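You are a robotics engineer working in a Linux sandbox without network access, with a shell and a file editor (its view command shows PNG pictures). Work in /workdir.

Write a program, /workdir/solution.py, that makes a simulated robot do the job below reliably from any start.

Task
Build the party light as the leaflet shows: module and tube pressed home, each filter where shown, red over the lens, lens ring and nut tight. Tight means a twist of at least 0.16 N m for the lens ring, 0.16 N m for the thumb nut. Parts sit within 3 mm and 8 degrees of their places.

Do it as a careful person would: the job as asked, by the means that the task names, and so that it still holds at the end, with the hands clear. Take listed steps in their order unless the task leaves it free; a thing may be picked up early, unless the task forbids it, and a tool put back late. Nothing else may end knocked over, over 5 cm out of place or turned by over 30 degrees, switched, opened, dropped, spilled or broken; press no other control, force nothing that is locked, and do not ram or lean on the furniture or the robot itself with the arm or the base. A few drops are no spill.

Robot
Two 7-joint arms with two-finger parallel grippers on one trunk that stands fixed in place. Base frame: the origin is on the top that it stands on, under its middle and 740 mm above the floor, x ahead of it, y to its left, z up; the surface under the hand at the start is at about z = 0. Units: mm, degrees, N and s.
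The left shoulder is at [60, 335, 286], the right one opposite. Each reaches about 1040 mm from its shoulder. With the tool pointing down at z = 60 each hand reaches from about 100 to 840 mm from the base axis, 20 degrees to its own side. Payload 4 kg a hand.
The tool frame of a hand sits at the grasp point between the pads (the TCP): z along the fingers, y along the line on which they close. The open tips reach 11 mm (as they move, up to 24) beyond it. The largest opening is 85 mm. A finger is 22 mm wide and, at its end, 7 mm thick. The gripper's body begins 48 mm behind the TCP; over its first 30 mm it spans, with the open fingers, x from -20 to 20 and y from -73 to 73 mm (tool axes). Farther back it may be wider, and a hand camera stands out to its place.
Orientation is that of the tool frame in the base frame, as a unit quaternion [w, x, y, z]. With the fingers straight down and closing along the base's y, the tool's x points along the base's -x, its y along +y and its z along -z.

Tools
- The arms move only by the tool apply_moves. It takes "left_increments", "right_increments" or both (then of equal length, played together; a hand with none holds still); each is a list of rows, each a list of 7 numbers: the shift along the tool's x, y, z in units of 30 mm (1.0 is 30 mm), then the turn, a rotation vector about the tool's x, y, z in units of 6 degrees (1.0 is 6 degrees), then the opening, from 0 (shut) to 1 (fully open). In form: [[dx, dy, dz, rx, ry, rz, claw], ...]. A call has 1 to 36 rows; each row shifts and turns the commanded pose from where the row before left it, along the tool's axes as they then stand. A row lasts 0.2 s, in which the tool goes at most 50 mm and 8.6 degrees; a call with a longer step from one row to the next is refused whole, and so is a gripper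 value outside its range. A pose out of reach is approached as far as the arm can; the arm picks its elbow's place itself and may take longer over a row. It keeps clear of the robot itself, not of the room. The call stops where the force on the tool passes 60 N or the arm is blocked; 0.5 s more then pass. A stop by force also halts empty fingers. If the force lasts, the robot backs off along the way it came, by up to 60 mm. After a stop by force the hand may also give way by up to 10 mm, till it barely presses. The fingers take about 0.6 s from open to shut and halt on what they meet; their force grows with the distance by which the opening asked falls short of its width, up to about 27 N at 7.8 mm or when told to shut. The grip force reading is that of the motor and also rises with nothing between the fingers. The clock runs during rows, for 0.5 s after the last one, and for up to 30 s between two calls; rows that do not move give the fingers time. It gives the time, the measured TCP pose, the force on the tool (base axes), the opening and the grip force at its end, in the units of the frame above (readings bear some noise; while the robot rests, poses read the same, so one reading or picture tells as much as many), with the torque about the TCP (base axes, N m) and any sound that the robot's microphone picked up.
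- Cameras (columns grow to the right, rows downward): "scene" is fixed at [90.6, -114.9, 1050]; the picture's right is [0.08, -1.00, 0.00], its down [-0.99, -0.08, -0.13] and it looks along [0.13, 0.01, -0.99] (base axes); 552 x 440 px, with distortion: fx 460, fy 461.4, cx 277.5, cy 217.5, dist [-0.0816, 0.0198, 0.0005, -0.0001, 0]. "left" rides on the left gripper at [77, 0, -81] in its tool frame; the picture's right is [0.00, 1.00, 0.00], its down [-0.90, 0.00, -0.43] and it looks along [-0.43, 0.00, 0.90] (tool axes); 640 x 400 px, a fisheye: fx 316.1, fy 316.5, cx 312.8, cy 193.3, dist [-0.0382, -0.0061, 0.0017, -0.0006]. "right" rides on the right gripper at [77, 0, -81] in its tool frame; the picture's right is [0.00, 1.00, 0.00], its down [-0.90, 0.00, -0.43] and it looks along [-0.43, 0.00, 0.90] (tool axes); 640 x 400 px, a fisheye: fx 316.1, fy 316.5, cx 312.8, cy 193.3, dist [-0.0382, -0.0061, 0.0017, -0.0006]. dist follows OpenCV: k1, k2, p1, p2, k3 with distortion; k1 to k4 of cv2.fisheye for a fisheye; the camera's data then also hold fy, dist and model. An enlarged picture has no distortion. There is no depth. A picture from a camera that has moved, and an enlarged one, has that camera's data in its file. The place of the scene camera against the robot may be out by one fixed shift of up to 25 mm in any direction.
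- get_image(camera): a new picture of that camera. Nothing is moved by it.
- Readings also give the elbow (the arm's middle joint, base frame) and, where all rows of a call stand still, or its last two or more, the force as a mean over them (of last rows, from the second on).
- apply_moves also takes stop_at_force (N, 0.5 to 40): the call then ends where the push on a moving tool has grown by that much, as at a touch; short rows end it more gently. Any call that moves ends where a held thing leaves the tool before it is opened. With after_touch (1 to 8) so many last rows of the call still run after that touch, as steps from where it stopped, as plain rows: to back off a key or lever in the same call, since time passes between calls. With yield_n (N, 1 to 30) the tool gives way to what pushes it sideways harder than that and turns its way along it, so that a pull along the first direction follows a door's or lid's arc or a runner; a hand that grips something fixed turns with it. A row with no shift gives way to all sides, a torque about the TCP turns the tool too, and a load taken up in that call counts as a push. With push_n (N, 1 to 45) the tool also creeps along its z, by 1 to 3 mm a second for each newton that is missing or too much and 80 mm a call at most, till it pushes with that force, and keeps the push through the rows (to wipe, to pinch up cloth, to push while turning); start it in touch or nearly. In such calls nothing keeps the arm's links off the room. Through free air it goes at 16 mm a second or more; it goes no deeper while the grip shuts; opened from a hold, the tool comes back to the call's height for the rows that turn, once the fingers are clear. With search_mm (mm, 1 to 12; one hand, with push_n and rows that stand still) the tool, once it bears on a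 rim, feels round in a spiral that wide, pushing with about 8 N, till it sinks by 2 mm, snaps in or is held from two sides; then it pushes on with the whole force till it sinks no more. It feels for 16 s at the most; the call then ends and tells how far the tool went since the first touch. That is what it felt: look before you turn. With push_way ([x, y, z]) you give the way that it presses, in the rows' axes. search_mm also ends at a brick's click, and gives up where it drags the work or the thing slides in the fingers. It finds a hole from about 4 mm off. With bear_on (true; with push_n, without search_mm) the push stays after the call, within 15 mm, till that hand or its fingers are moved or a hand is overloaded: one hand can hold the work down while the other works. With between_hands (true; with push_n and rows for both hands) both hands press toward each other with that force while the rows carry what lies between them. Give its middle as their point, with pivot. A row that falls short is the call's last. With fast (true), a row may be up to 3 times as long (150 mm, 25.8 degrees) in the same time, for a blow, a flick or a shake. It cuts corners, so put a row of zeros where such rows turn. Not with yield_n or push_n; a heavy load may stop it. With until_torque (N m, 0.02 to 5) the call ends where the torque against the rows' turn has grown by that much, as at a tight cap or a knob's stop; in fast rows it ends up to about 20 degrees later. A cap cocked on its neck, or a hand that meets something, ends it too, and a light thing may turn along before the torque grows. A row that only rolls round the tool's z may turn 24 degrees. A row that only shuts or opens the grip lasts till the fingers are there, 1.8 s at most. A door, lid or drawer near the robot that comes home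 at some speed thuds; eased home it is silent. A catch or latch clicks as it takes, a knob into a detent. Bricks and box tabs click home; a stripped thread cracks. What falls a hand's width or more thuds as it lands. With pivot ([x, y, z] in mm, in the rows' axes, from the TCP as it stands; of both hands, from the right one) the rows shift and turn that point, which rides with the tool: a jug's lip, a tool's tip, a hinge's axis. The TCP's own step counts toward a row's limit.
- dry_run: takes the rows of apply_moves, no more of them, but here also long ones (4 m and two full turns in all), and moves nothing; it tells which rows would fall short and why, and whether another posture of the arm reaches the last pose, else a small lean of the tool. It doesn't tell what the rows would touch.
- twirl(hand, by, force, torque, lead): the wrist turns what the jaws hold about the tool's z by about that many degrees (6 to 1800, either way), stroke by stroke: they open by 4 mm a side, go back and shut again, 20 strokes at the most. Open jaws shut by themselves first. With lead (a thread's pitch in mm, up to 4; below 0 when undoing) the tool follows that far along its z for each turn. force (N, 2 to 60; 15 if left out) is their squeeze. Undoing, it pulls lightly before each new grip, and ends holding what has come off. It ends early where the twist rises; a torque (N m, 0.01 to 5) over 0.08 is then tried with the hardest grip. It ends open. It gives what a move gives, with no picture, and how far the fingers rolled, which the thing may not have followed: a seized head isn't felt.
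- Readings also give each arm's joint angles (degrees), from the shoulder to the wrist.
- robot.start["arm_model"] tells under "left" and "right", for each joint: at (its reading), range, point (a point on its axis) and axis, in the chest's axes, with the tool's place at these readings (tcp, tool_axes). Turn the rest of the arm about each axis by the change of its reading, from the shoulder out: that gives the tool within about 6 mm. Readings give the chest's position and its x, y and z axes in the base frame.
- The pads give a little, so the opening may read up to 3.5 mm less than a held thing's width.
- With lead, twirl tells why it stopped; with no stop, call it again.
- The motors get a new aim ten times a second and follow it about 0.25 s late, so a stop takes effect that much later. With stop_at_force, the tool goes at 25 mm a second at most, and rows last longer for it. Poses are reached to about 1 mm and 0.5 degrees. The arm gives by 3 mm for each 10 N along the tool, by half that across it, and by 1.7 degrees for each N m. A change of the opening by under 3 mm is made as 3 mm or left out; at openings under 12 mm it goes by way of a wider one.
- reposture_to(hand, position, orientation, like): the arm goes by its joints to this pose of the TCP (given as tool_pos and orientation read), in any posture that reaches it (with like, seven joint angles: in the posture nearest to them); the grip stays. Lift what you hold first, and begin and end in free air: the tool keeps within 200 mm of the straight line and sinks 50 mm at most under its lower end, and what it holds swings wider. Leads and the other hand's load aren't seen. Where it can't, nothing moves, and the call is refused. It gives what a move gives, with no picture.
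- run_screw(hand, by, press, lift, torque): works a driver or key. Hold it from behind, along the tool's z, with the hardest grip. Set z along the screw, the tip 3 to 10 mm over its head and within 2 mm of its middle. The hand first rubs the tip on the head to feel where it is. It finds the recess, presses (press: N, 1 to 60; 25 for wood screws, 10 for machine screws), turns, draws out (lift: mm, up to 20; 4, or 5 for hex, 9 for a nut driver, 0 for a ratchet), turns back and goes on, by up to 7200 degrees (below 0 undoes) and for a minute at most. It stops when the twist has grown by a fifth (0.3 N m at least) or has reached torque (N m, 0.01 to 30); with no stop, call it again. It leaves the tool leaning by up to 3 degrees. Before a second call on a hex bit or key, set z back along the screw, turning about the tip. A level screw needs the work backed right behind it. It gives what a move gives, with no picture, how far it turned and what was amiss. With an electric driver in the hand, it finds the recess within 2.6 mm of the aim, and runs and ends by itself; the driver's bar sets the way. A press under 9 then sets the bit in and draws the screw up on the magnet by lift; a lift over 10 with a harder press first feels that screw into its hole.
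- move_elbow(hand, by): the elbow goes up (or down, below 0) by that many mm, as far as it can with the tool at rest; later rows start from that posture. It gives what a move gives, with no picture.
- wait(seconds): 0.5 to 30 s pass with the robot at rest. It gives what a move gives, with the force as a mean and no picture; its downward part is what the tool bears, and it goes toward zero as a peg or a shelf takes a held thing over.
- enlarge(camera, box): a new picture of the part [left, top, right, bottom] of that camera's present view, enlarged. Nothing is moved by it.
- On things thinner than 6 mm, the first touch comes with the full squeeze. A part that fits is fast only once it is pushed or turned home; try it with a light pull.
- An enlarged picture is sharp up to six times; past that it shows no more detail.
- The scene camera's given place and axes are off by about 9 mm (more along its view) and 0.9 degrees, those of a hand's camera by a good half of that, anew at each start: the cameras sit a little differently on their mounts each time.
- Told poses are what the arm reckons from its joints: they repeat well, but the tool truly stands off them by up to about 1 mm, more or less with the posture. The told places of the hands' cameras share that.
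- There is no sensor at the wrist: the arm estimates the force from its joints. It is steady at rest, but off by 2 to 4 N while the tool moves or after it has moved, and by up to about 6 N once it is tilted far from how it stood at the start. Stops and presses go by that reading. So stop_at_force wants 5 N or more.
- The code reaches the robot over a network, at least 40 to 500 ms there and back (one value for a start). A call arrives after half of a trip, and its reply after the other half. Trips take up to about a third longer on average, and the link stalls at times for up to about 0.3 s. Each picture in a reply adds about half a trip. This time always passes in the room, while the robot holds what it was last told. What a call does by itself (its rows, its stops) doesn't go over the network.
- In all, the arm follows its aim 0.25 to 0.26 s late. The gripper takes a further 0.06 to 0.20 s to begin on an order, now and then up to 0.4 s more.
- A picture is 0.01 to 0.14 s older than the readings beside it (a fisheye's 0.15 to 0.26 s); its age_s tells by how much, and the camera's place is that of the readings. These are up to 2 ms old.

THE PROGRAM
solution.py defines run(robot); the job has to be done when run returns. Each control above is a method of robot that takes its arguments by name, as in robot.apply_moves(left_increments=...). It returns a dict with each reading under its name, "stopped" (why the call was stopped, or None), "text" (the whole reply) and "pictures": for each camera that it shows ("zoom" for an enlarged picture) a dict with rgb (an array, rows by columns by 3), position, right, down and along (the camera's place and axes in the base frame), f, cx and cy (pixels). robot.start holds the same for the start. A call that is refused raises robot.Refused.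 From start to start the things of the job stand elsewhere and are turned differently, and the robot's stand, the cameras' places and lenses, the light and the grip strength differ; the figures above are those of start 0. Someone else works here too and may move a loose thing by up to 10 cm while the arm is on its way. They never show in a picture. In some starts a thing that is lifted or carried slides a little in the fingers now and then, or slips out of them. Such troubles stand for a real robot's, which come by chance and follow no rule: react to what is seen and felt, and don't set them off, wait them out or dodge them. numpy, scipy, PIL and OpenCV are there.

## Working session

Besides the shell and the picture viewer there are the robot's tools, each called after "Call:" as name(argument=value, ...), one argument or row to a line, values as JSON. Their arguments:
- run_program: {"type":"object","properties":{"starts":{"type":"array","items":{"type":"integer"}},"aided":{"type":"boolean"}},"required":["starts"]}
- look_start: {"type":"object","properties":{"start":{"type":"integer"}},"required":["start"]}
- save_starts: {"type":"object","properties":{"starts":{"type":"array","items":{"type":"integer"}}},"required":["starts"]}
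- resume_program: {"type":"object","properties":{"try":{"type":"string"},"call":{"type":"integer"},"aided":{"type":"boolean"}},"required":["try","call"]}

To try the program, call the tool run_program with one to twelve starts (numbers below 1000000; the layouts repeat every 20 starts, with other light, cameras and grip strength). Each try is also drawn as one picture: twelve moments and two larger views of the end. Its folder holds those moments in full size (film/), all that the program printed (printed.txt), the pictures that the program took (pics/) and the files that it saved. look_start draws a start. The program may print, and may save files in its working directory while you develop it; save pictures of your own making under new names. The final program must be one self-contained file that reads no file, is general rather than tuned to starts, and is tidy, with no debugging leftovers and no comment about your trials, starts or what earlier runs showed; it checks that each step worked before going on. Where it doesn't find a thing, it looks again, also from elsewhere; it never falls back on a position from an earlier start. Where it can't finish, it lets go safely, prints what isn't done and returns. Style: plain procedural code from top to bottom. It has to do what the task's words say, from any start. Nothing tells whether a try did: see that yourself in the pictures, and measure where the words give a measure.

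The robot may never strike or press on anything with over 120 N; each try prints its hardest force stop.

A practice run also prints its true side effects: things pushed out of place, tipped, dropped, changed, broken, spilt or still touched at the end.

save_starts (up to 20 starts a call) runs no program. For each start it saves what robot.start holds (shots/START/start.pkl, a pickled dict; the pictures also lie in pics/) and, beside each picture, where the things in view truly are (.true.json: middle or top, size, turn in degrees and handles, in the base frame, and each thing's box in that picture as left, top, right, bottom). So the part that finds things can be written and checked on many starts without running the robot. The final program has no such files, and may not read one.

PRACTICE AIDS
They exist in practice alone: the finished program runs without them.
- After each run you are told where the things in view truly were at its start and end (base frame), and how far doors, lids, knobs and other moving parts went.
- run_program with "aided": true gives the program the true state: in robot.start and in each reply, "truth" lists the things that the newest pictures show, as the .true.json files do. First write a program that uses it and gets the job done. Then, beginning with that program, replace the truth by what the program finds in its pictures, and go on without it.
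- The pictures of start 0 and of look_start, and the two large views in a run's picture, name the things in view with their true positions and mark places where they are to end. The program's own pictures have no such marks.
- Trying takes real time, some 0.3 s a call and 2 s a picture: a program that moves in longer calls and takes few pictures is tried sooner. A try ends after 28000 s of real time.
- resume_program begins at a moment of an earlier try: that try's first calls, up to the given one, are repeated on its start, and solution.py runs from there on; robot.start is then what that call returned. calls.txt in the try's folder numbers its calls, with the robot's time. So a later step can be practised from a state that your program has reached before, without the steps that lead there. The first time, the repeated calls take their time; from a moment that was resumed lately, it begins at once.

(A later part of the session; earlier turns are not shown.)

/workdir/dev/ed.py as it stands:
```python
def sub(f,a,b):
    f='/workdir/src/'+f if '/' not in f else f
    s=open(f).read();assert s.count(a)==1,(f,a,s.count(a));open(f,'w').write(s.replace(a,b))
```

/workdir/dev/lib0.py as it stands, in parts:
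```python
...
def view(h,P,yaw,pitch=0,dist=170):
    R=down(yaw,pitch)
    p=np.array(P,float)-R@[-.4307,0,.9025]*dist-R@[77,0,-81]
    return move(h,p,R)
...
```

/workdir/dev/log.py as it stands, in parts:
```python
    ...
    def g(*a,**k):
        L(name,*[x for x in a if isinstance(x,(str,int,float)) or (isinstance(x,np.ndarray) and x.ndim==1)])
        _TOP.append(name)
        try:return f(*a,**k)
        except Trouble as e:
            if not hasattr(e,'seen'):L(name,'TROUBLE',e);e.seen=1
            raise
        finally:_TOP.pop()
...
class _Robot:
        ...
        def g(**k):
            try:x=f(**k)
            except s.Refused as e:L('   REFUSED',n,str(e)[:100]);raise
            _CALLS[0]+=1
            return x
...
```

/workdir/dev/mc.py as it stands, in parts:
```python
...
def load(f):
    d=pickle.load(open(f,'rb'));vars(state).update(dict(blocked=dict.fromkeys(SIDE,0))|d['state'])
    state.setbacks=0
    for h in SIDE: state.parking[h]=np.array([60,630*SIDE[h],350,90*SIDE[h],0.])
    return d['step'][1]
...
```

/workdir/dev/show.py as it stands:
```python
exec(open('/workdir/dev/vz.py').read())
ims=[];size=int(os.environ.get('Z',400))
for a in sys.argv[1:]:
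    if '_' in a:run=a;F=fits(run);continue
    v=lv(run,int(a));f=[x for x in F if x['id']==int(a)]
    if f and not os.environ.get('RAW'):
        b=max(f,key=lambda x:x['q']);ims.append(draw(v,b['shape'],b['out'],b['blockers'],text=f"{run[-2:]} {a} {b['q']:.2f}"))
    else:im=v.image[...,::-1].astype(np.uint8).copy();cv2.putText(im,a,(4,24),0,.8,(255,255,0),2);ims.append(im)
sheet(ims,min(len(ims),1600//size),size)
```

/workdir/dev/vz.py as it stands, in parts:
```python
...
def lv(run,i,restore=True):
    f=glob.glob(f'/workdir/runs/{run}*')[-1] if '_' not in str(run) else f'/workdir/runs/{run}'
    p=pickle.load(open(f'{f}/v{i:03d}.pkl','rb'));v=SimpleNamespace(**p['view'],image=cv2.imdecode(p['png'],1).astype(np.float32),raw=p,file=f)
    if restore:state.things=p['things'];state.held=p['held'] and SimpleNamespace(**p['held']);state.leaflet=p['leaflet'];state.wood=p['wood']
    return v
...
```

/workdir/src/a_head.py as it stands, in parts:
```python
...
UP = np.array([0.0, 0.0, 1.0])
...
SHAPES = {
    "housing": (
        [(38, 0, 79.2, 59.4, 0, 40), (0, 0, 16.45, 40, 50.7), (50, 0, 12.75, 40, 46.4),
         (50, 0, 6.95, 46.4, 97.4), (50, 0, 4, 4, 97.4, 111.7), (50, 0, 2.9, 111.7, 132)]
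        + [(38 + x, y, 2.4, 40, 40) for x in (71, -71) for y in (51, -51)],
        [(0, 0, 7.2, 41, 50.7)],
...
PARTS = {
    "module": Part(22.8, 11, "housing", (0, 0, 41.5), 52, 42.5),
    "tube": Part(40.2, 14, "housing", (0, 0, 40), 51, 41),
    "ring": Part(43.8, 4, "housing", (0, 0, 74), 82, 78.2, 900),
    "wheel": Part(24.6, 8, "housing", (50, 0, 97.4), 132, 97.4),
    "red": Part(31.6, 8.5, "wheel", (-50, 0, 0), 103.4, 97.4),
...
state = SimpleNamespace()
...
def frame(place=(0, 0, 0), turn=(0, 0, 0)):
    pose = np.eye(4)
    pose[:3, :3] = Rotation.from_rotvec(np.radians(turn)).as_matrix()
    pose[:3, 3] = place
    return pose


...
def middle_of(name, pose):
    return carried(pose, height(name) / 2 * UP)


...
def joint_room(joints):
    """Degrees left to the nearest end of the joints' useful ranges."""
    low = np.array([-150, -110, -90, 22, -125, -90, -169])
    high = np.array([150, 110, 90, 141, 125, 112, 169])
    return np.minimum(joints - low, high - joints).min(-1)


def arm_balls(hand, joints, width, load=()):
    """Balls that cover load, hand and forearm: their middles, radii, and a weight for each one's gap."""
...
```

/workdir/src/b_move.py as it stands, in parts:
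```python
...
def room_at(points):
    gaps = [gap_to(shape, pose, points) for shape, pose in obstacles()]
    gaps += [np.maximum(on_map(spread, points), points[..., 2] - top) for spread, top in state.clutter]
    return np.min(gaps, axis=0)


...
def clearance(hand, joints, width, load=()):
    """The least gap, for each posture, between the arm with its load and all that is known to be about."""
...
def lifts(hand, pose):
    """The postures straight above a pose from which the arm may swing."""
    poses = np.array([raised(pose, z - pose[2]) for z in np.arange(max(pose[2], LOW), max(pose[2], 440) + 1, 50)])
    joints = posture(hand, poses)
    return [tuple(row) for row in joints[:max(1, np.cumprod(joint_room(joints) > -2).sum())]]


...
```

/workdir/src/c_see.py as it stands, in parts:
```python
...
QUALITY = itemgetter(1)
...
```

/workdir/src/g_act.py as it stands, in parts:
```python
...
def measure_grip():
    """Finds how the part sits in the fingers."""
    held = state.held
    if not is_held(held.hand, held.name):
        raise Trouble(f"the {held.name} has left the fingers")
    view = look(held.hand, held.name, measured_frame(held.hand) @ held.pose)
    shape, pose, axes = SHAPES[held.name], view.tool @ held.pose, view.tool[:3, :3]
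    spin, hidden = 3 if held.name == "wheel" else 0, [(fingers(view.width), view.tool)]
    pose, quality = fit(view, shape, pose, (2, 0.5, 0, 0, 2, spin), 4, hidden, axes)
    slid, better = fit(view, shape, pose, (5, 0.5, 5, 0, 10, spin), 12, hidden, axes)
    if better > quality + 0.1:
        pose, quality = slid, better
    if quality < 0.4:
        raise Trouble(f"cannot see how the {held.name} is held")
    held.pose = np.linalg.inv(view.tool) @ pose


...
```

Call:
run_program(
  starts=[1,2,3,5,8,12],
  aided=true,
)

```text
start 1: the program ran to its end; ended at 150 s after 59 calls; force stops 0; side effects: light led is still touched; picture: runs/049_start1/film.png
truly, at the start (base frame, mm): party light housing middle [264.0, 35.0, 66.0], turned -5.0 degrees; filter wheel middle [387.0, -151.0, 12.0], turned -101.0 degrees; red filter middle [184.0, -321.0, 9.0], turned -81.0 degrees; green filter middle [399.0, 153.0, 9.0], turned 71.0 degrees; blue filter middle [173.0, -136.0, 9.0], turned 126.0 degrees; yellow filter middle [255.0, -149.0, 9.0], turned -130.0 degrees; led module middle [240.0, -70.0, 12.0], turned 75.0 degrees; lens tube middle [394.0, 78.0, 21.0], turned 109.0 degrees; lens ring middle [416.0, 307.0, 8.0], turned 87.0 degrees; thumb nut middle [334.0, 173.0, 8.0], turned -101.0 degrees; leaflet middle [600.0, 22.0, 133.0], turned -88.0 degrees; lamp holder block middle [245.0, 170.0, 8.0], turned -90.0 degrees; pitch knob middle [405.0, -400.0, 9.0], turned -90.0 degrees; volume knob middle [435.0, -440.0, 9.0], turned -90.0 degrees
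truly, at the end (base frame, mm): party light housing middle [264.0, 35.0, 66.0], turned -5.0 degrees; filter wheel middle [387.0, -151.0, 12.0], turned -101.0 degrees; red filter middle [184.0, -321.0, 9.0], turned -81.0 degrees; green filter middle [399.0, 153.0, 9.0], turned 71.0 degrees; blue filter middle [173.0, -136.0, 9.0], turned 126.0 degrees; yellow filter middle [255.0, -149.0, 9.0], turned -130.0 degrees; led module middle [245.0, 8.0, 215.0], turned -110.0 degrees; lens tube middle [394.0, 78.0, 21.0], turned 109.0 degrees; lens ring middle [416.0, 307.0, 8.0], turned 87.0 degrees; thumb nut middle [334.0, 173.0, 8.0], turned -101.0 degrees; lamp holder block middle [245.0, 170.0, 8.0], turned -90.0 degrees; leaflet middle [600.0, 22.0, 133.0], turned -88.0 degrees; turntable plinth middle [320.0, -740.0, 29.0], turned -90.0 degrees; platter middle [303.0, -485.0, 20.0], turned -90.0 degrees
failed module the left arm stopped: out of reach
failed module no clear way for the left arm
Setback: no clear way for the left arm
Setback: no clear way for the left arm
Setback: no clear way for the left arm
Setback: no clear way for the left arm
Setback: no clear way for the left arm
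Setback: no clear way for the left arm
Setback: no clear way for the left arm
ABORT []

start 2: the program ran to its end; ended at 1610 s after 571 calls; force stops 0; side effects: none; picture: runs/049_start2/film.png
truly, at the start (base frame, mm): party light housing middle [343.0, 38.0, 66.0], turned -17.0 degrees; filter wheel middle [419.0, -200.0, 12.0], turned 178.0 degrees; red filter middle [474.0, -89.0, 9.0], turned -119.0 degrees; green filter middle [364.0, 233.0, 9.0], turned -106.0 degrees; blue filter middle [150.0, -318.0, 9.0], turned -30.0 degrees; yellow filter middle [159.0, -139.0, 9.0], turned 6.0 degrees; led module middle [399.0, 298.0, 12.0], turned -87.0 degrees; lens tube middle [286.0, -92.0, 21.0], turned -71.0 degrees; lens ring middle [204.0, 88.0, 8.0], turned 78.0 degrees; thumb nut middle [210.0, -41.0, 8.0], turned -14.0 degrees; leaflet middle [609.0, 20.0, 133.0], turned -90.0 degrees; lamp holder block middle [245.0, 170.0, 8.0], turned -90.0 degrees
truly, at the end (base frame, mm): party light housing middle [343.0, 38.0, 66.0], turned -17.0 degrees; filter wheel middle [419.0, -200.0, 12.0], turned 178.0 degrees; red filter middle [474.0, -89.0, 9.0], turned -119.0 degrees; green filter middle [364.0, 233.0, 9.0], turned -106.0 degrees; blue filter middle [150.0, -318.0, 9.0], turned -30.0 degrees; yellow filter middle [159.0, -139.0, 9.0], turned 6.0 degrees; led module middle [306.0, 49.0, 55.0], turned -163.0 degrees; lens tube middle [307.0, 49.0, 61.0], turned -123.0 degrees; lens ring middle [311.0, -32.0, 23.0], turned -137.0 degrees; thumb nut middle [210.0, -41.0, 8.0], turned -14.0 degrees; turntable plinth middle [320.0, -740.0, 29.0], turned -90.0 degrees; platter middle [303.0, -485.0, 20.0], turned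 -90.0 degrees
module 90 [-2.0, 25.0] found [-1.   0.6 -0.6]
module 0 [0.0, 28.0] found [-1.6  0.2 -0.5]
tube 0 [40.0, 82.0] found None
tube 0 [40.0, 82.0] found None
ring 180 [40.0, 56.0] found [-1.5  0.3  0. ]
ring 116 [-4.0, 50.0] found [ 1.1  7.9 -1.2]
Setback: the ring is not where it was
Setback: cannot reach the ring
Setback: cannot reach the ring
Setback: cannot reach the ring
Setback: cannot reach the ring
Setback: cannot reach the ring
Setback: cannot reach the ring
ABORT []

start 3: the program ran to its end; ended at 975 s after 434 calls; force stops 0; side effects: light wheel is still touched; picture: runs/049_start3/film.png
truly, at the start (base frame, mm): party light housing middle [386.0, 161.0, 66.0], turned -13.0 degrees; filter wheel middle [414.0, -161.0, 12.0], turned -135.0 degrees; red filter middle [154.0, -241.0, 9.0], turned -24.0 degrees; green filter middle [356.0, 279.0, 9.0], turned 48.0 degrees; blue filter middle [248.0, 15.0, 9.0], turned -103.0 degrees; yellow filter middle [219.0, 131.0, 9.0], turned 174.0 degrees; led module middle [451.0, 395.0, 12.0], turned -64.0 degrees; lens tube middle [314.0, 392.0, 21.0], turned 149.0 degrees; lens ring middle [427.0, 314.0, 8.0], turned -143.0 degrees; thumb nut middle [216.0, 201.0, 8.0], turned -120.0 degrees; leaflet middle [609.0, 179.0, 133.0], turned -89.0 degrees; lamp holder block middle [245.0, 270.0, 8.0], turned -90.0 degrees; pitch knob middle [405.0, -300.0, 9.0], turned -90.0 degrees; volume knob middle [435.0, -340.0, 9.0], turned -90.0 degrees
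truly, at the end (base frame, mm): party light housing middle [386.0, 161.0, 66.0], turned -13.0 degrees; filter wheel middle [399.0, 159.0, 156.0], turned -14.0 degrees; red filter middle [154.0, -241.0, 9.0], turned -24.0 degrees; green filter middle [356.0, 279.0, 9.0], turned 48.0 degrees; blue filter middle [248.0, 15.0, 9.0], turned -103.0 degrees; yellow filter middle [219.0, 131.0, 9.0], turned 174.0 degrees; led module middle [349.0, 169.0, 55.0], turned -173.0 degrees; lens tube middle [349.0, 169.0, 61.0], turned -81.0 degrees; lens ring middle [349.0, 169.0, 83.0], turned 19.0 degrees; thumb nut middle [216.0, 201.0, 8.0], turned -120.0 degrees; leaflet middle [609.0, 179.0, 133.0], turned -89.0 degrees; lamp holder block middle [245.0, 270.0, 8.0], turned -90.0 degrees; turntable plinth middle [320.0, -640.0, 29.0], turned -90.0 degrees
module 90 [-4.0, 27.0] found [-0.3  0.1 -0.6]
failed module the module had to be moved into the open
tube 0 [40.0, 82.0] found None
failed tube the tube is not where it was
ring 180 [40.0, 56.0] found [-0.3 -0.6  0. ]
failed ring the left arm stopped: stopped (left hand): the held thing left the tool; the commanded pose is now the measured one
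Setback: the ring has left the fingers
Setback: cannot see how the wheel is held
Setback: cannot see how the wheel is held
Setback: cannot see how the wheel is held
Setback: cannot see how the wheel is held
Setback: cannot see how the wheel is held
Setback: cannot see how the wheel is held
Setback: cannot see how the wheel is held
ABORT []

start 5: the program ran to its end; ended at 2115 s after 593 calls; force stops 0; side effects: none; picture: runs/049_start5/film.png
truly, at the start (base frame, mm): party light housing middle [324.0, 48.0, 66.0], turned -171.0 degrees; filter wheel middle [380.0, -226.0, 12.0], turned 14.0 degrees; red filter middle [125.0, -244.0, 9.0], turned 29.0 degrees; green filter middle [244.0, 264.0, 9.0], turned 111.0 degrees; blue filter middle [395.0, -93.0, 9.0], turned -6.0 degrees; yellow filter middle [161.0, -55.0, 9.0], turned 46.0 degrees; led module middle [521.0, 312.0, 12.0], turned -44.0 degrees; lens tube middle [465.0, 75.0, 21.0], turned 77.0 degrees; lens ring middle [347.0, 178.0, 8.0], turned -60.0 degrees; thumb nut middle [145.0, 225.0, 8.0], turned 88.0 degrees; leaflet middle [616.0, 19.0, 133.0], turned -90.0 degrees; lamp holder block middle [245.0, 170.0, 8.0], turned -90.0 degrees; pitch knob middle [405.0, -400.0, 9.0], turned -90.0 degrees; volume knob middle [435.0, -440.0, 9.0], turned -90.0 degrees
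truly, at the end (base frame, mm): party light housing middle [324.0, 48.0, 66.0], turned -171.0 degrees; filter wheel middle [380.0, -226.0, 12.0], turned 14.0 degrees; red filter middle [125.0, -244.0, 9.0], turned 29.0 degrees; green filter middle [244.0, 264.0, 9.0], turned 111.0 degrees; blue filter middle [395.0, -93.0, 9.0], turned -6.0 degrees; yellow filter middle [161.0, -55.0, 9.0], turned 46.0 degrees; lens tube middle [368.0, 54.0, 66.0], turned 174.0 degrees; lens ring middle [347.0, 178.0, 8.0], turned -60.0 degrees; thumb nut middle [145.0, 225.0, 8.0], turned 88.0 degrees
module 180 [0.0, 28.0] found [ 1.3 -0.3 -0.5]
module 90 [-5.0, 28.0] found [ 1.6  0.5 -0.6]
Setback: the module had to be moved into the open
tube 0 [40.0, 82.0] found None
tube 0 [40.0, 82.0] found [ 1.8 -0.1  0. ]
Setback: cannot see how the tube is held
Setback: cannot see how the tube is held
Setback: cannot see how the tube is held
Setback: cannot see how the tube is held
Setback: the left arm stopped: stopped in row 1 (left hand): the held thing left the tool; the commanded pose is now the measured one
Setback: the tube is not where it was
Setback: cannot find the tube
ABORT []

start 8: the program ran to its end; ended at 3189 s after 678 calls; force stops 0; side effects: none; picture: runs/049_start8/film.png
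truly, at the start (base frame, mm): party light housing middle [285.0, -77.0, 66.0], turned 14.0 degrees; filter wheel middle [375.0, -393.0, 12.0], turned -89.0 degrees; red filter middle [149.0, -302.0, 9.0], turned 136.0 degrees; green filter middle [266.0, 119.0, 9.0], turned -119.0 degrees; blue filter middle [131.0, -29.0, 9.0], turned 116.0 degrees; yellow filter middle [218.0, -227.0, 9.0], turned 60.0 degrees; led module middle [121.0, 36.0, 12.0], turned -145.0 degrees; lens tube middle [120.0, -159.0, 21.0], turned -42.0 degrees; lens ring middle [262.0, 185.0, 8.0], turned 101.0 degrees; thumb nut middle [207.0, 142.0, 8.0], turned -87.0 degrees; leaflet middle [553.0, -59.0, 133.0], turned -95.0 degrees; pitch knob middle [355.0, -500.0, 9.0], turned -90.0 degrees; volume knob middle [385.0, -540.0, 9.0], turned -90.0 degrees; idler wheel middle [390.0, -600.0, 8.0], turned -90.0 degrees; lamp holder block middle [195.0, 70.0, 8.0], turned -90.0 degrees; platter middle [253.0, -585.0, 20.0], turned -90.0 degrees
truly, at the end (base frame, mm): party light housing middle [285.0, -77.0, 66.0], turned 14.0 degrees; filter wheel middle [375.0, -393.0, 12.0], turned -89.0 degrees; red filter middle [149.0, -302.0, 9.0], turned 136.0 degrees; yellow filter middle [218.0, -227.0, 9.0], turned 60.0 degrees; led module middle [248.0, -86.0, 55.0], turned -127.0 degrees; lens tube middle [297.0, -72.0, 61.0], turned -164.0 degrees; platter middle [253.0, -585.0, 20.0], turned -90.0 degrees; turntable plinth middle [270.0, -840.0, 29.0], turned -90.0 degrees
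module 0 [40.0, 68.0] found [ 3.2 -0.5 -0.5]
module 0 [40.0, 68.0] found [ 2.5  0.4 -0.5]
tube 180 [0.0, 42.0] found [3.9 0.4 0. ]
tube 0 [40.0, 82.0] found None
failed tube no rough grab
Setback: cannot find the tube
Setback: cannot find the tube
ABORT []

start 12: the program ran to its end; ended at 1539 s after 559 calls; force stops 0; side effects: none; picture: runs/049_start12/film.png
truly, at the start (base frame, mm): party light housing middle [197.0, 79.0, 66.0], turned -90.0 degrees; filter wheel middle [218.0, -214.0, 12.0], turned -98.0 degrees; red filter middle [43.0, -108.0, 9.0], turned -180.0 degrees; green filter middle [91.0, 43.0, 9.0], turned 179.0 degrees; blue filter middle [76.0, -56.0, 9.0], turned 71.0 degrees; yellow filter middle [144.0, -57.0, 9.0], turned 12.0 degrees; led module middle [337.0, 250.0, 12.0], turned -52.0 degrees; lens tube middle [315.0, -65.0, 21.0], turned 150.0 degrees; lens ring middle [317.0, 76.0, 8.0], turned 91.0 degrees; thumb nut middle [244.0, 257.0, 8.0], turned 47.0 degrees; leaflet middle [514.0, 56.0, 133.0], turned -89.0 degrees; pitch knob middle [305.0, -350.0, 9.0], turned -90.0 degrees; volume knob middle [335.0, -390.0, 9.0], turned -90.0 degrees
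truly, at the end (base frame, mm): party light housing middle [197.0, 79.0, 66.0], turned -90.0 degrees; filter wheel middle [197.0, 67.0, 109.0], turned 180.0 degrees; red filter middle [43.0, -108.0, 9.0], turned -180.0 degrees; green filter middle [339.0, 141.0, 9.0], turned -161.0 degrees; blue filter middle [76.0, -56.0, 9.0], turned 71.0 degrees; yellow filter middle [144.0, -57.0, 9.0], turned 12.0 degrees; led module middle [197.0, 117.0, 55.0], turned 69.0 degrees; lens tube middle [197.0, 117.0, 61.0], turned 117.0 degrees; lens ring middle [197.0, 117.0, 83.0], turned 70.0 degrees; thumb nut middle [244.0, 257.0, 8.0], turned 47.0 degrees; lamp holder block middle [145.0, 220.0, 8.0], turned -90.0 degrees; leaflet middle [514.0, 56.0, 133.0], turned -89.0 degrees; turntable plinth middle [220.0, -690.0, 29.0], turned -90.0 degrees; platter middle [203.0, -435.0, 20.0], turned -90.0 degrees; arm rest middle [220.0, -890.0, 41.0], turned -90.0 degrees
module 0 [40.0, 68.0] found None
module 90 [37.0, 67.0] found [-36.2 120.8 -40.6]
tube 0 [40.0, 82.0] found None
tube 90 [33.0, 88.0] found None
ring 0 [40.0, 56.0] found [-7.6 52.2 13.8]
ring 0 [0.0, 16.0] found [-1.  -0.8  0. ]
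```

```bash
cd /workdir; tail -32 runs/049_start1/log.txt | cut -c1-190; echo; grep -n "STEP mount wheel" -A45 runs/049_start3/log.txt | cut -c1-170
```

```text
 149.4 travel TROUBLE no clear way for the left arm
 149.4 FAILED module no clear way for the left arm
 149.4 STEP mount module call 58
 149.4 mount module
 149.4 travel left [221.   21.6 190.   72.1  65. ]
 149.4 travel TROUBLE no clear way for the left arm
 149.4 back_off
 149.4 mount module
 149.4 travel left [218.2  22.8 190.   62.1  65. ]
 149.4 travel TROUBLE no clear way for the left arm
 149.4 back_off
 149.4 mount module
 149.4 put_down
 149.4 travel left [ 106.4 -111.1  190.   -60.   -25. ]
 149.4 travel TROUBLE no clear way for the left arm
 149.4 back_off
 149.4 mount module
 149.4 travel left [221.   21.6 190.   72.1  65. ]
 149.4 travel TROUBLE no clear way for the left arm
 149.4 back_off
 149.4 mount module
 149.4 travel left [244.1  36.1 190.  172.1  65. ]
 149.4 travel TROUBLE no clear way for the left arm
 149.4 back_off
 149.4 mount module
 149.4 put_down
 149.4 travel left [226.4 248.9 190.  -60.  -25. ]
 149.4 travel TROUBLE no clear way for the left arm
 149.4 back_off
 149.4 mount module
 149.4 travel left [221.   21.6 190.   72.1  65. ]
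 149.4 travel TROUBLE no clear way for the left arm

286: 894.5 STEP mount wheel call 398
287- 894.5 mount wheel
288- 894.5 pick wheel left [ 413.3 -161.9   32.1   64.6    0. ]
289- 896.7 travel left [ 413.3 -161.9  102.1   64.6    0. ]
290- 905.0   truth wheel ([414.0, -161.0, 12.0], -135.0, 0, [0.0, 24.0])
291- 905.0   fit 109 wheel [ 413.5 -161.5    0. ] moved [0.2 0.5 0. ] [ 0.   0.  -0.1] q 0.93
292- 912.6 travel left [397.9 158.9 190.  187.6   0. ]
293- 928.1   truth wheel ([398.0, 159.0, 160.0], -14.0, 0, [148.0, 172.0])
294- 928.1   fit 110 wheel [394.9 158.7 158.2] moved [-2.8 -0.3  0. ] [ 0.  -0.2 -1.3] q 0.23
295- 928.1   fit 110 wheel [397.8 159.  158.2] moved [2.9 0.4 0. ] [ 0.  -0.3  2.5] q 0.23
296- 928.1 mount TROUBLE cannot see how the wheel is held
297- 928.1 back_off
298- 929.9 mount wheel
299- 929.9 travel left [397.9 158.9 190.  187.6   0. ]
300- 932.6   truth wheel ([398.0, 159.0, 160.0], -14.0, 0, [148.0, 172.0])
301- 932.6   fit 111 wheel [395.3 158.7 158.1] moved [-2.9 -0.3  0. ] [ 0.  -0.3 -1.4] q 0.26
302- 932.6   fit 111 wheel [398.2 159.  158.3] moved [2.9 0.3 0.2] [ 0.  -0.3  2.3] q 0.25
303- 932.6 mount TROUBLE cannot see how the wheel is held
304- 932.6 back_off
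305- 934.3 mount wheel
306- 934.3 put_down
307- 934.3 travel left [380. 540. 190. 288.   0.]
308- 940.7   truth wheel ([380.0, 540.0, 157.0], 86.0, 0, [144.0, 169.0])
309- 940.7   fit 112 wheel [380.4 538.5 158. ] moved [ 0.7 -1.6 -0. ] [0.5 0.2 1.9] q 0.19
310- 940.7   fit 112 wheel [382.6 532.  155.1] moved [ 2.1 -6.5 -2.9] [-3.3 -1.1 -1.4] q 0.26
311- 940.7 put_down TROUBLE cannot see how the wheel is held
312- 940.7 back_off
313- 942.4 mount wheel
314- 942.4 travel left [397.9 158.9 190.  187.6   0. ]
315- 947.3   truth wheel ([398.0, 159.0, 157.0], -14.0, 0, [145.0, 169.0])
316- 947.3   fit 113 wheel [397.5 158.9 158.4] moved [-0.2 -0.   0. ] [ 0.  -0.3  2.2] q 0.25
317- 947.3   fit 113 wheel [397.8 159.1 157.3] moved [ 0.3  0.2 -1.1] [ 0.1 -0.4 -1.2] q 0.25
318- 947.3 mount TROUBLE cannot see how the wheel is held
319- 947.3 back_off
320- 949.1 mount wheel
321- 949.1 travel left [397.8 159.  190.  277.6   0. ]
322- 955.9   truth wheel ([398.0, 160.0, 157.0], 75.0, 0, [144.0, 169.0])
323- 955.9   fit 114 wheel [398.1 158.8 158.6] moved [ 0.2 -0.7 -0. ] [0.4 0.  1.9] q 0.20
324- 955.9   fit 114 wheel [398.6 155.2 154.7] moved [ 0.5 -3.6 -3.9] [-1.1 -0.1 -1.8] q 0.24
325- 955.9 mount TROUBLE cannot see how the wheel is held
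326- 955.9 back_off
327- 957.6 mount wheel
328- 957.6 put_down
329- 957.6 travel left [260. 540. 190.  36.   0.]
330- 964.0   truth wheel ([260.0, 541.0, 156.0], -166.0, 0, [144.0, 169.0])
331- 964.0   fit 115 wheel [260.  540.4 158. ] moved [ 0.3  0.1 -0. ] [-0.4  0.6  0.1] q 0.19
```

```bash
cd /workdir; grep -n "STEP mount tube" -A50 runs/049_start5/log.txt | cut -c1-170; grep -h DROP runs/049_*/log.txt | cut -c1-200
```

```text
188: 691.5 STEP mount tube call 277
189- 691.5 mount tube
190- 691.5 pick tube left [362.8 100.9  76.5  90.    0. ]
191- 753.6 travel left [362.8 100.9 146.5  90.    0. ]
192- 762.3   truth tube ([361.0, 101.0, 61.0], -99.0, 0, [40.0, 82.0])
193- 762.3   fit 70 tube [362.6 101.2  40. ] moved [-0.2  0.3  0. ] [0. 0. 0.] q 0.80
194- 770.7 travel left [363.3  54.1 190.    8.9  -0.2]
195- 777.1   truth tube ([362.0, 54.0, 175.0], -179.0, 0, [154.0, 196.0])
196- 777.1   fit 71 tube [363.6  54.2 153.8] moved [ 0.4  0.1 -0. ] [ 0.1 -0.4 -0. ] q 0.81
197- 777.1   fit 71 tube [364.2  54.4 154.7] moved [0.5 0.2 0.9] [-0.   0.2  0. ] q 0.90
198- 777.1 measure_base left housing
199- 777.1   truth housing ([324.0, 48.0, 66.0], -171.0, 0, [0.0, 132.0])
200- 777.1   fit 72 housing [362.5  54.5   0. ] moved [-0.6  0.4  0. ] [ 0.  0. -0.] q 0.75
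201- 777.1 seat tube
202- 787.1    seat tube 0 foot 41.3 [-1.9, -0.1, 3.9] [362.6, 54.5, 77.7] [362.5  54.5  77.4   8.9  -0.6]
203- 787.1    press [0. 0. 0.] [362.6, 54.5, 77.7] [362.5  54.5  75.9   8.9  -0.6]
204- 788.1    press [-1.2  1.1  5.6] [362.7, 54.3, 77.6] [362.5  54.5  73.4   8.9  -0.6]
205- 789.0    press [-1.1  1.1  8.9] [362.9, 54.2, 77.4] [362.1  54.9  70.9   8.9  -0.6]
206- 790.0    press [-0.2 -0.3  9.6] [363.3, 54.3, 76.0] [361.7  55.3  68.4   8.9  -0.6]
207- 790.9    press [ 0.5 -0.1  8.6] [363.4, 54.3, 73.0] [361.6  55.2  65.9   8.9  -0.6]
208- 791.9    press [ 0.2 -1.8  7.6] [363.4, 54.1, 70.9] [361.8  55.2  63.4   8.9  -0.6]
209- 792.9    press [ 0.8 -0.2  7.4] [363.5, 54.1, 67.8] [361.9  54.5  60.9   8.9  -0.6]
210- 793.9    press [0.5 0.3 9.9] [363.6, 54.3, 64.8] [362.1  54.5  58.4   8.9  -0.6]
211- 794.8    press [ 0.5  0.7 10.8] [363.6, 54.1, 62.5] [362.3  54.6  55.9   8.9  -0.6]
212- 796.9   truth tube ([362.0, 54.0, 62.0], -175.0, 0, [41.0, 83.0])
213- 796.9   fit 73 tube [361.6  52.9  26.3] moved [-2.2 -1.2  0. ] [ 0.2 -1.  -0. ] q 0.34
214- 796.9   fit 73 tube [355.   51.6  29.2] moved [-6.6 -1.3  2.9] [ 0.1 -0.8 -0. ] q 0.40
215- 796.9 mount TROUBLE cannot see how the tube is held
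216- 796.9 back_off
217- 800.3 mount tube
218- 800.3 travel left [362.5  54.5 190.   18.9  -0.6]
219- 803.3   truth tube ([361.0, 54.0, 189.0], -165.0, 0, [168.0, 211.0])
220- 803.3   fit 74 tube [361.   52.2 153.4] moved [-1.9 -1.7  0. ] [ 0.3 -1.   0. ] q 0.33
221- 803.3   fit 74 tube [355.4  50.1 156. ] moved [-5.6 -2.1  2.6] [-0.7  2.1 -0. ] q 0.40
222- 803.3 mount TROUBLE cannot see how the tube is held
223- 803.3 back_off
224- 805.6 mount tube
225- 805.6 put_down
226- 805.6 travel left [420.  300.  190.  269.8  -0.6]
227- 817.0   truth tube ([419.0, 300.0, 190.0], 86.0, 0, [169.0, 211.0])
228- 817.0   fit 75 tube [418.7 302.3 153.8] moved [-1.   2.2  0. ] [-1.1  0.   0. ] q 0.31
229- 817.0   fit 75 tube [417.9 309.1 158. ] moved [-0.8  6.8  4.2] [-0.3  0.   0. ] q 0.34
230- 817.0 put_down TROUBLE cannot see how the tube is held
231- 817.0 back_off
232- 819.4 mount tube
233- 819.4 travel left [362.5  54.5 190.  -11.1  -0.6]
234- 827.9   truth tube ([361.0, 55.0, 190.0], 165.0, 0, [169.0, 211.0])
235- 827.9   fit 76 tube [364.9  54.7 153.9] moved [ 2.4 -0.2 -0. ] [-0.  -0.2 -0. ] q 0.34
236- 827.9   fit 76 tube [354.8  55.7 157.5] moved [-10.1   1.    3.6] [0.7 3.4 0. ] q 0.46
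237- 827.9 measure_base left housing
238- 827.9   truth housing ([324.0, 48.0, 66.0], -171.0, 0, [0.0, 132.0])
 215.5 DROP module views 32 33 [143.0, 71.0, 54.0] 0 [40.0, 68.0] local [ 46.4 -54.6  54. ] found None None
 374.2 DROP module views 59 60 [179.0, 30.0, 52.0] 90 [37.0, 67.0] local [ 87.3 -18.5  52. ] found [-36.2 120.8 -40.6] 0
 624.5 DROP tube views 74 75 [242.0, 108.0, 61.0] 0 [40.0, 82.0] local [ 9.6 43.6 61. ] found None None
 848.7 DROP tube views 93 94 [160.0, 43.0, 61.0] 90 [33.0, 88.0] local [ 74.8 -38.2  61. ] found None None
1154.5 DROP ring views 115 116 [254.0, 79.0, 48.0] 0 [40.0, 56.0] local [38. 57. 48.] found [-7.6 52.2 13.8] 0
1283.8 DROP ring views 126 127 [89.0, 146.0, 8.0] 0 [0.0, 16.0] local [ -28.8 -108.1    8. ] found [-1.  -0.8  0. ] 1
 177.2 DROP module views 26 27 [376.0, 188.0, 12.0] 90 [-2.0, 25.0] local [ 25.  153.8  12. ] found [-1.   0.6 -0.6] 0
 220.8 DROP module views 31 32 [181.0, 64.0, 14.0] 0 [0.0, 28.0] local [-123.2  -23.5   14. ] found [-1.6  0.2 -0.5] 1
 312.8 DROP tube views 39 40 [304.0, -5.0, 61.0] 0 [40.0, 82.0] local [ 14.2 -52.   61. ] found None None
 495.2 DROP tube views 56 57 [349.0, 94.0, 61.0] 0 [40.0, 82.0] local [27.4 55.9 61. ] found None None
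 742.9 DROP ring views 77 78 [301.0, 105.0, 48.0] 180 [40.0, 56.0] local [-22.2  51.6  48. ] found [-1.5  0.3  0. ] -1
 853.2 DROP ring views 88 89 [311.0, -32.0, 23.0] 116 [-4.0, 50.0] local [ 28.2 -76.2  23. ] found [ 1.1  7.9 -1.2] 0
 181.0 DROP module views 52 53 [491.0, 172.0, 12.0] 90 [-4.0, 27.0] local [138.5  33.4  12. ] found [-0.3  0.1 -0.6] 0
 398.7 DROP tube views 66 67 [438.0, 183.0, 61.0] 0 [40.0, 82.0] local [83.9 32.8 61. ] found None None
 632.8 DROP ring views 88 89 [450.0, 104.0, 48.0] 180 [40.0, 56.0] local [112.8 -42.3  48. ] found [-0.3 -0.6  0. ] -1
 153.9 DROP module views 24 25 [180.0, 44.0, 14.0] 180 [0.0, 28.0] local [181.9 -19.   14. ] found [ 1.3 -0.3 -0.5] -1
 246.8 DROP module views 31 32 [248.0, 120.0, 12.0] 90 [-5.0, 28.0] local [102.7 -83.3  12. ] found [ 1.6  0.5 -0.6] 0
 504.5 DROP tube views 44 45 [296.0, 13.0, 61.0] 0 [40.0, 82.0] local [72.8 30.  61. ] found None None
 691.5 DROP tube views 60 61 [361.0, 101.0, 61.0] 0 [40.0, 82.0] local [ -5.3 -46.7  61. ] found [ 1.8 -0.1  0. ] 1
 206.6 DROP module views 28 29 [264.0, -41.0, 54.0] 0 [40.0, 68.0] local [25.8 40.6 54. ] found [ 3.2 -0.5 -0.5] 1
 269.5 DROP module views 37 38 [257.0, -35.0, 54.0] 0 [40.0, 68.0] local [20.6 48.2 54. ] found [ 2.5  0.4 -0.5] 1
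 404.4 DROP tube views 49 50 [267.0, -172.0, 21.0] 180 [0.0, 42.0] local [ -4.5 -88.4  21. ] found [3.9 0.4 0. ] -1
 523.4 DROP tube views 58 59 [297.0, -72.0, 61.0] 0 [40.0, 82.0] local [50.1  0.6 61. ] found None None
```

```bash
cd /workdir; grep -B8 -m1 "out of reach" runs/049_start1/log.txt | cut -c1-200; python3 - <<'E'
import sys;sys.path.insert(0,'/workdir/dev')
from mc import *
d=pickle.load(open('/workdir/runs/049_start1/s_mount_module.pkl','rb'));vars(state).update(d['state'])
h='left';print(state.aim,state.read['left_joint angles'],state.parked)
F=np.array(lifts(h,state.aim[h]));print(F,joint_room(F),clearance(h,F,state.read['left_width']))
m,r,w=arm_balls(h,F[:1],22);g=room_at(m)[0]-r;i=np.argsort(g)[:3];print(i,g[i],m[0,i],len(r))
J=np.array([state.read['left_joint angles']]);print(clearance(h,J,22))
for a in (0,):
  for hand,goal in [(h,np.array([221.,21.6,190,72.1,65]))]:
    G=np.array(lifts(h,goal));print(G,clearance(h,G,22))
E
python3 - <<'E'
import glob,re
rows=[]
for f in sorted(glob.glob('/workdir/runs/0[34]*_start*/log.txt')):
    Ls=open(f).read().split('\n')
    for i,l in enumerate(Ls[:-2]):
        m=re.search(r'truth (\w+) \(\[(.*?)\], (\S+), (\d+), \[(.*?),',l)
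        if m and 'fit' in Ls[i+1] and 'fit' in Ls[i+2] and Ls[i+1].split()[2]==Ls[i+2].split()[2] and float(m[5])>100:
            a=re.search(r'\[(.*?)\] moved \[(.*?)\] \[(.*?)\] q (\S+)',Ls[i+1]);b=re.search(r'\[(.*?)\] moved \[(.*?)\] \[(.*?)\] q (\S+)',Ls[i+2])
            if int(m[4])>30:continue
            z0=float(a[1].split()[2]);z1=float(b[1].split()[2]);rows.append((float(m[5])-z0,f.split('/')[-2],m[1],int(m[4]),float(a[4]),float(b[4]),float(m[5])-z1))
print(len(rows))
for r in sorted(rows):
    if abs(r[0])>3 or r[4]<.55:print(['%.1f'%x if isinstance(x,float) and i in(0,6) else x for i,x in enumerate(r)])
E
```

```text
 111.2 pick module left [249.6 -85.   26.7 -55.9 -25. ]
 112.9 travel left [249.6 -85.   96.7 -55.9 -25. ]
 112.9 park right
 112.9 travel right [  60. -630.  350.  -90.    0.]
 132.7   truth module ([240.0, -70.0, 12.0], 75.0, 90, [0.0, 23.0])
 132.7   fit 23 module [232.5 -59.4  11.4] moved [ 0.3 -0.2  0. ] [0.  0.  0.1] q 0.95
 141.6 travel left [239.2  -7.9 190.   72.1  65. ]
 141.6    REFUSED reposture_to it found no way there; nothing moved
 147.8    ! ['left hand out of reach, approached as far as the arm can: row 24 (row 24: the arm would meet the other arm; sh']
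{'left': array([239.1,  -8.4, 232.9,  70.3,  63. ]), 'right': array([  60., -630.,  350.,  -90.,    0.])} [102.6, 58.8, 45.8, 69.9, 7.4, 108.0, -128.2] {'left': False, 'right': True}
[[  81.8   53.1    0.    68.5   27.5  115.6 -153.8]] [-3.6] [-6.4]
[34 35 33] [ 4.8 29.2 35.6] [[ 146.1 -268.5  373.6]
 [ 138.6 -215.1  406.4]
 [ 158.1 -234.9  355.4]] 40
[-15.6]
[[  82.6   54.8    0.    76.5   24.3  109.7 -160.1]] [6.9]
462
['-14.6', '049_start3', 'wheel', 0, 0.2, 0.24, '-10.7']
['-14.2', '049_start3', 'wheel', 0, 0.22, 0.3, '-11.0']
['-14.0', '049_start3', 'wheel', 0, 0.19, 0.26, '-11.1']
['-14.0', '049_start3', 'wheel', 0, 0.19, 0.32, '-10.2']
['-13.4', '049_start3', 'wheel', 0, 0.25, 0.25, '-12.3']
['-10.2', '049_start3', 'wheel', 0, 0.23, 0.23, '-10.2']
['-10.1', '049_start3', 'wheel', 0, 0.26, 0.25, '-10.3']
['-4.9', '048_start23', 'wheel', 0, 0.5, 0.68, '-2.4']
['-3.7', '038_start4', 'module', 0, 0.64, 0.99, '0.8']
['-3.7', '048_start24', 'nut', 0, 0.67, 1.0, '-0.7']
['-3.3', '046_start14', 'red', 0, 0.71, 0.98, '0.1']
['-3.2', '046_start14', 'blue', 0, 0.7, 0.99, '0.3']
['-2.9', '046_start6', 'wheel', 0, 0.39, 0.92, '-0.5']
['-0.5', '036_start7', 'module', 1, 0.31, 0.97, '1.0']
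['3.2', '048_start23', 'ring', 1, 0.72, 0.96, '0.4']
['13.1', '049_start5', 'tube', 15, 0.41, 0.45, '9.1']
['13.9', '044_start5', 'tube', 0, 0.32, 0.51, '12.0']
['14.0', '044_start5', 'tube', 0, 0.34, 0.44, '12.7']
['14.6', '049_start5', 'tube', 0, 0.33, 0.4, '12.0']
['15.1', '049_start5', 'tube', 0, 0.34, 0.46, '11.5']
['15.2', '049_start5', 'tube', 0, 0.31, 0.34, '11.0']
```

```bash
cd /workdir; RAW=1 Z=400 python3 dev/show.py 049_start2 40 57 78 89 049_start12 33 60 75 94 116 049_start8 59 049_start3 67 049_start5 45
```

```text
(no output)
```

View /workdir/pics/a.png

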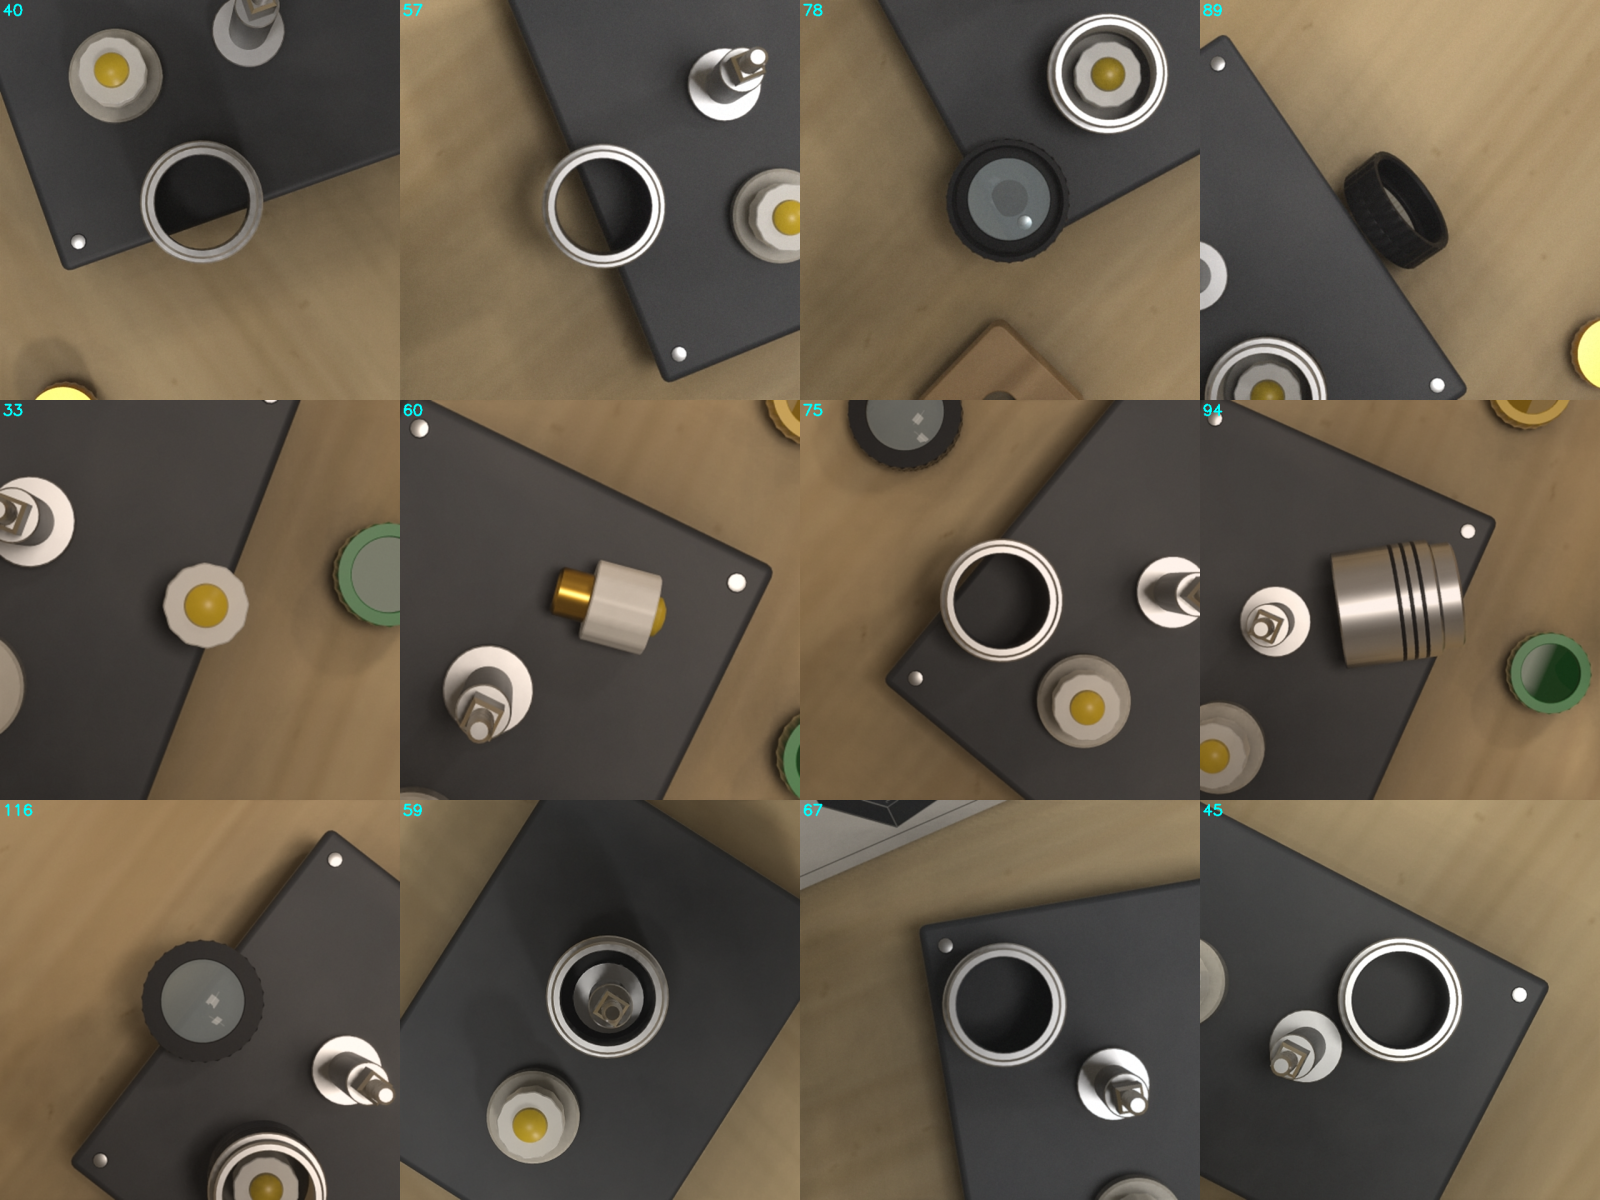

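```bash
cd /workdir; python3 - <<'E'
exec(open('/workdir/dev/ed.py').read())
sub('g_act.py','''    slid, better = fit(view, shape, pose, (5, 0.5, 5, 0, 10, spin), 12, hidden, axes)
''','''    slides = (0, 4, -4, 8, -8, 12, -12, 16, -16) if quality < 0.8 else (0,)
    slid, better = max((fit(view, shape, frame(z * UP) @ guess, (3, 0.5, 3, 0, 10, spin), 6, hidden, axes)
                        for z in slides), key=QUALITY)
''')
sub('g_act.py','''    shape, pose, axes = SHAPES[held.name], view.tool @ held.pose, view.tool[:3, :3]
''','''    shape, guess, axes = SHAPES[held.name], view.tool @ held.pose, view.tool[:3, :3]
''')
sub('g_act.py','''    pose, quality = fit(view, shape, pose, (2, 0.5, 0, 0, 2, spin), 4, hidden, axes)
''','''    pose, quality = fit(view, shape, guess, (2, 0.5, 0, 0, 2, spin), 4, hidden, axes)
''')
E
cat > dev/g1.py <<'E'
exec(open('/workdir/dev/vz.py').read())
import re
def L(*a):pass
rows=[]
for f in sorted(glob.glob('/workdir/runs/04[4689]_start*/log.txt')):
    Ls=open(f).read().split('\n')
    for i,l in enumerate(Ls[:-2]):
        m=re.search(r'truth (\w+) \(\[(.*?)\], (\S+), (\d+), \[(.*?),',l)
        if m and 'fit' in Ls[i+1] and 'fit' in Ls[i+2] and Ls[i+1].split()[2]==Ls[i+2].split()[2]:
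            q=float(Ls[i+1].split()[-1])
            rows.append((f.split('/')[-2],int(Ls[i+1].split()[2]),m[1],np.array(eval(m[2])),int(m[4]),q,float(Ls[i+2].split()[-1])))
rows=[r for k,r in enumerate(rows) if r[5]<.8 or k%10==0]
print(len(rows));E=[]
for run,i,n,c,tilt,q,q2 in rows:
    v=lv(run,i)
    if not state.held or state.held.name!=n:continue
    state.read={v.hand+'_width':PARTS[n].width};look=lambda *a:v;measured_frame=lambda h:v.tool
    before=v.tool@state.held.pose;Q=[]
    _f=fit
    def fit(*a):
        r=_f(*a);Q.append(r[1]);return r
    try:measure_grip();P=v.tool@state.held.pose;e=middle_of(n,P)-c
    except Trouble:e=np.full(3,99.);P=before
    fit=_f
    e0=middle_of(n,before)-c;dt=np.degrees(np.arccos(np.clip(P[2,2],-1,1)))-tilt
    if abs(e).max()>2.5 or abs(e0).max()>3.5 or abs(dt)>3:print(run,i,n,'tilt',tilt,'was',e0.round(1),'now',e.round(1),'dt %.0f'%dt,'q',q,q2,'-> %.2f'%max(Q))
    E.append(e)
print(np.percentile(abs(np.array(E)),[50,90,99],axis=0))
E
time python3 dev/g1.py
```

```text
87
044_start10 37 tube tilt 0 was [ -0.4  -2.1 -13. ] now [-0.4 -1.8  1.3] dt 0 q 0.54 0.54 -> 0.89
044_start29 33 tube tilt 0 was [-0.5  0.6  3. ] now [0.3 1.9 3. ] dt 1 q 0.75 0.8 -> 0.83
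044_start4 31 tube tilt 0 was [  1.9   1.  -16. ] now [1.1 0.4 0.2] dt 0 q 0.53 0.53 -> 0.92
044_start5 33 tube tilt 0 was [  1.5   1.4 -14. ] now [1.8 1.6 1.7] dt 0 q 0.3 0.38 -> 0.86
044_start5 34 tube tilt 0 was [  1.4   1.  -14. ] now [1.4 0.9 1.3] dt 0 q 0.34 0.44 -> 0.90
044_start5 35 tube tilt 0 was [  1.    0.6 -13.9] now [1.1 0.7 1.7] dt 0 q 0.32 0.51 -> 0.87
046_start10 37 tube tilt 0 was [ -0.8  -2.4 -13.6] now [-0.7 -1.8  1.1] dt 0 q 0.56 0.56 -> 0.92
046_start14 64 red tilt 0 was [-0.9  0.1  3.8] now [-1.1  0.   0.2] dt 1 q 0.71 0.98 -> 0.99
048_start23 59 tube tilt 0 was [0.3 0.2 2.8] now [0.3 0.3 2.8] dt 0 q 0.77 0.81 -> 0.84
048_start23 62 ring tilt 1 was [-0.9 -0.5 -4.2] now [ 0.2 -0.3 -1.6] dt 1 q 0.72 0.96 -> 0.97
048_start23 69 wheel tilt 0 was [ 0.2 -0.   4.9] now [ 0.1 -0.1  0.2] dt 0 q 0.5 0.68 -> 0.93
048_start24 60 nut tilt 0 was [-0.1 -0.1  3.7] now [ 0.1 -0.   0.8] dt 1 q 0.67 1.0 -> 1.00
048_start28 32 tube tilt 0 was [ -0.1  -0.5 -14.9] now [-0.9 -0.9  1.1] dt 0 q 0.49 0.44 -> 0.95
048_start36 44 module tilt 0 was [-1.   0.6 -0.9] now [-1.3 -0.1 -2.6] dt 0 q 0.79 0.95 -> 0.95
048_start36 46 module tilt 0 was [-0.8 -0.2 -3. ] now [-0.8 -0.2 -3. ] dt 1 q 0.95 0.97 -> 0.95
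049_start2 86 ring tilt 90 was [ 0.1 -0.1 -0.6] now [-0.   0.2 -4.2] dt 0 q 0.79 0.9 -> 0.92
049_start3 98 ring tilt 90 was [-0.4  0.3 -0.6] now [ 0.5  0.5 -3.5] dt 2 q 0.68 0.83 -> 0.81
049_start3 110 wheel tilt 0 was [-0.2 -0.  10.2] now [-0.3 -0.2 -0.2] dt 0 q 0.23 0.23 -> 0.85
049_start3 111 wheel tilt 0 was [ 0.2  0.1 10.1] now [ 0.1 -0.1 -0.2] dt 0 q 0.26 0.25 -> 0.84
049_start3 112 wheel tilt 0 was [-0.2  0.1 13. ] now [-0.3 -0.2 -0.5] dt 0 q 0.19 0.26 -> 0.89
049_start3 113 wheel tilt 0 was [-0.3 -0.  13.4] now [-0.5 -0.2 -0.3] dt 0 q 0.25 0.25 -> 0.85
049_start3 114 wheel tilt 0 was [-0.1 -0.5 13.6] now [-0.1 -0.6 -0. ] dt 0 q 0.2 0.24 -> 0.85
049_start3 115 wheel tilt 0 was [-0.3 -0.7 14. ] now [-0.4 -0.8  0.5] dt 0 q 0.19 0.32 -> 0.91
049_start3 116 wheel tilt 0 was [-0.6 -0.3 13.2] now [-0.8 -0.5 -0.5] dt 0 q 0.22 0.3 -> 0.85
049_start5 73 tube tilt 0 was [  1.8   0.1 -14.7] now [2.1 0.2 1.1] dt 0 q 0.34 0.4 -> 0.88
049_start5 74 tube tilt 0 was [  1.8  -0.  -14.6] now [2.1 0.2 1.3] dt 0 q 0.33 0.4 -> 0.89
049_start5 75 tube tilt 0 was [  0.7   0.1 -15.2] now [ 0.6 -0.2  0.5] dt 0 q 0.31 0.34 -> 0.90
049_start5 76 tube tilt 0 was [  1.5  -0.1 -15.1] now [ 1.5 -0.2  0.5] dt 0 q 0.34 0.46 -> 0.89
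049_start5 78 tube tilt 15 was [ -8.    1.3 -17.1] now [-3.6  0.4 -2. ] dt -15 q 0.34 0.23 -> 0.46
049_start5 79 tube tilt 15 was [ -7.9  -0.4 -17.1] now [ -6.8   0.8 -17.1] dt -12 q 0.41 0.45 -> 0.50
049_start5 81 tube tilt 13 was [ -6.3   0.8 -17.8] now [ -9.1   0.  -18. ] dt -13 q 0.41 0.38 -> 0.45
[[ 0.45  0.31  0.5 ]
 [ 1.37  0.95  2.26]
 [ 7.15  1.87 17.22]]
real	0m36.172s
user	0m33.659s
sys	0m2.773s
```

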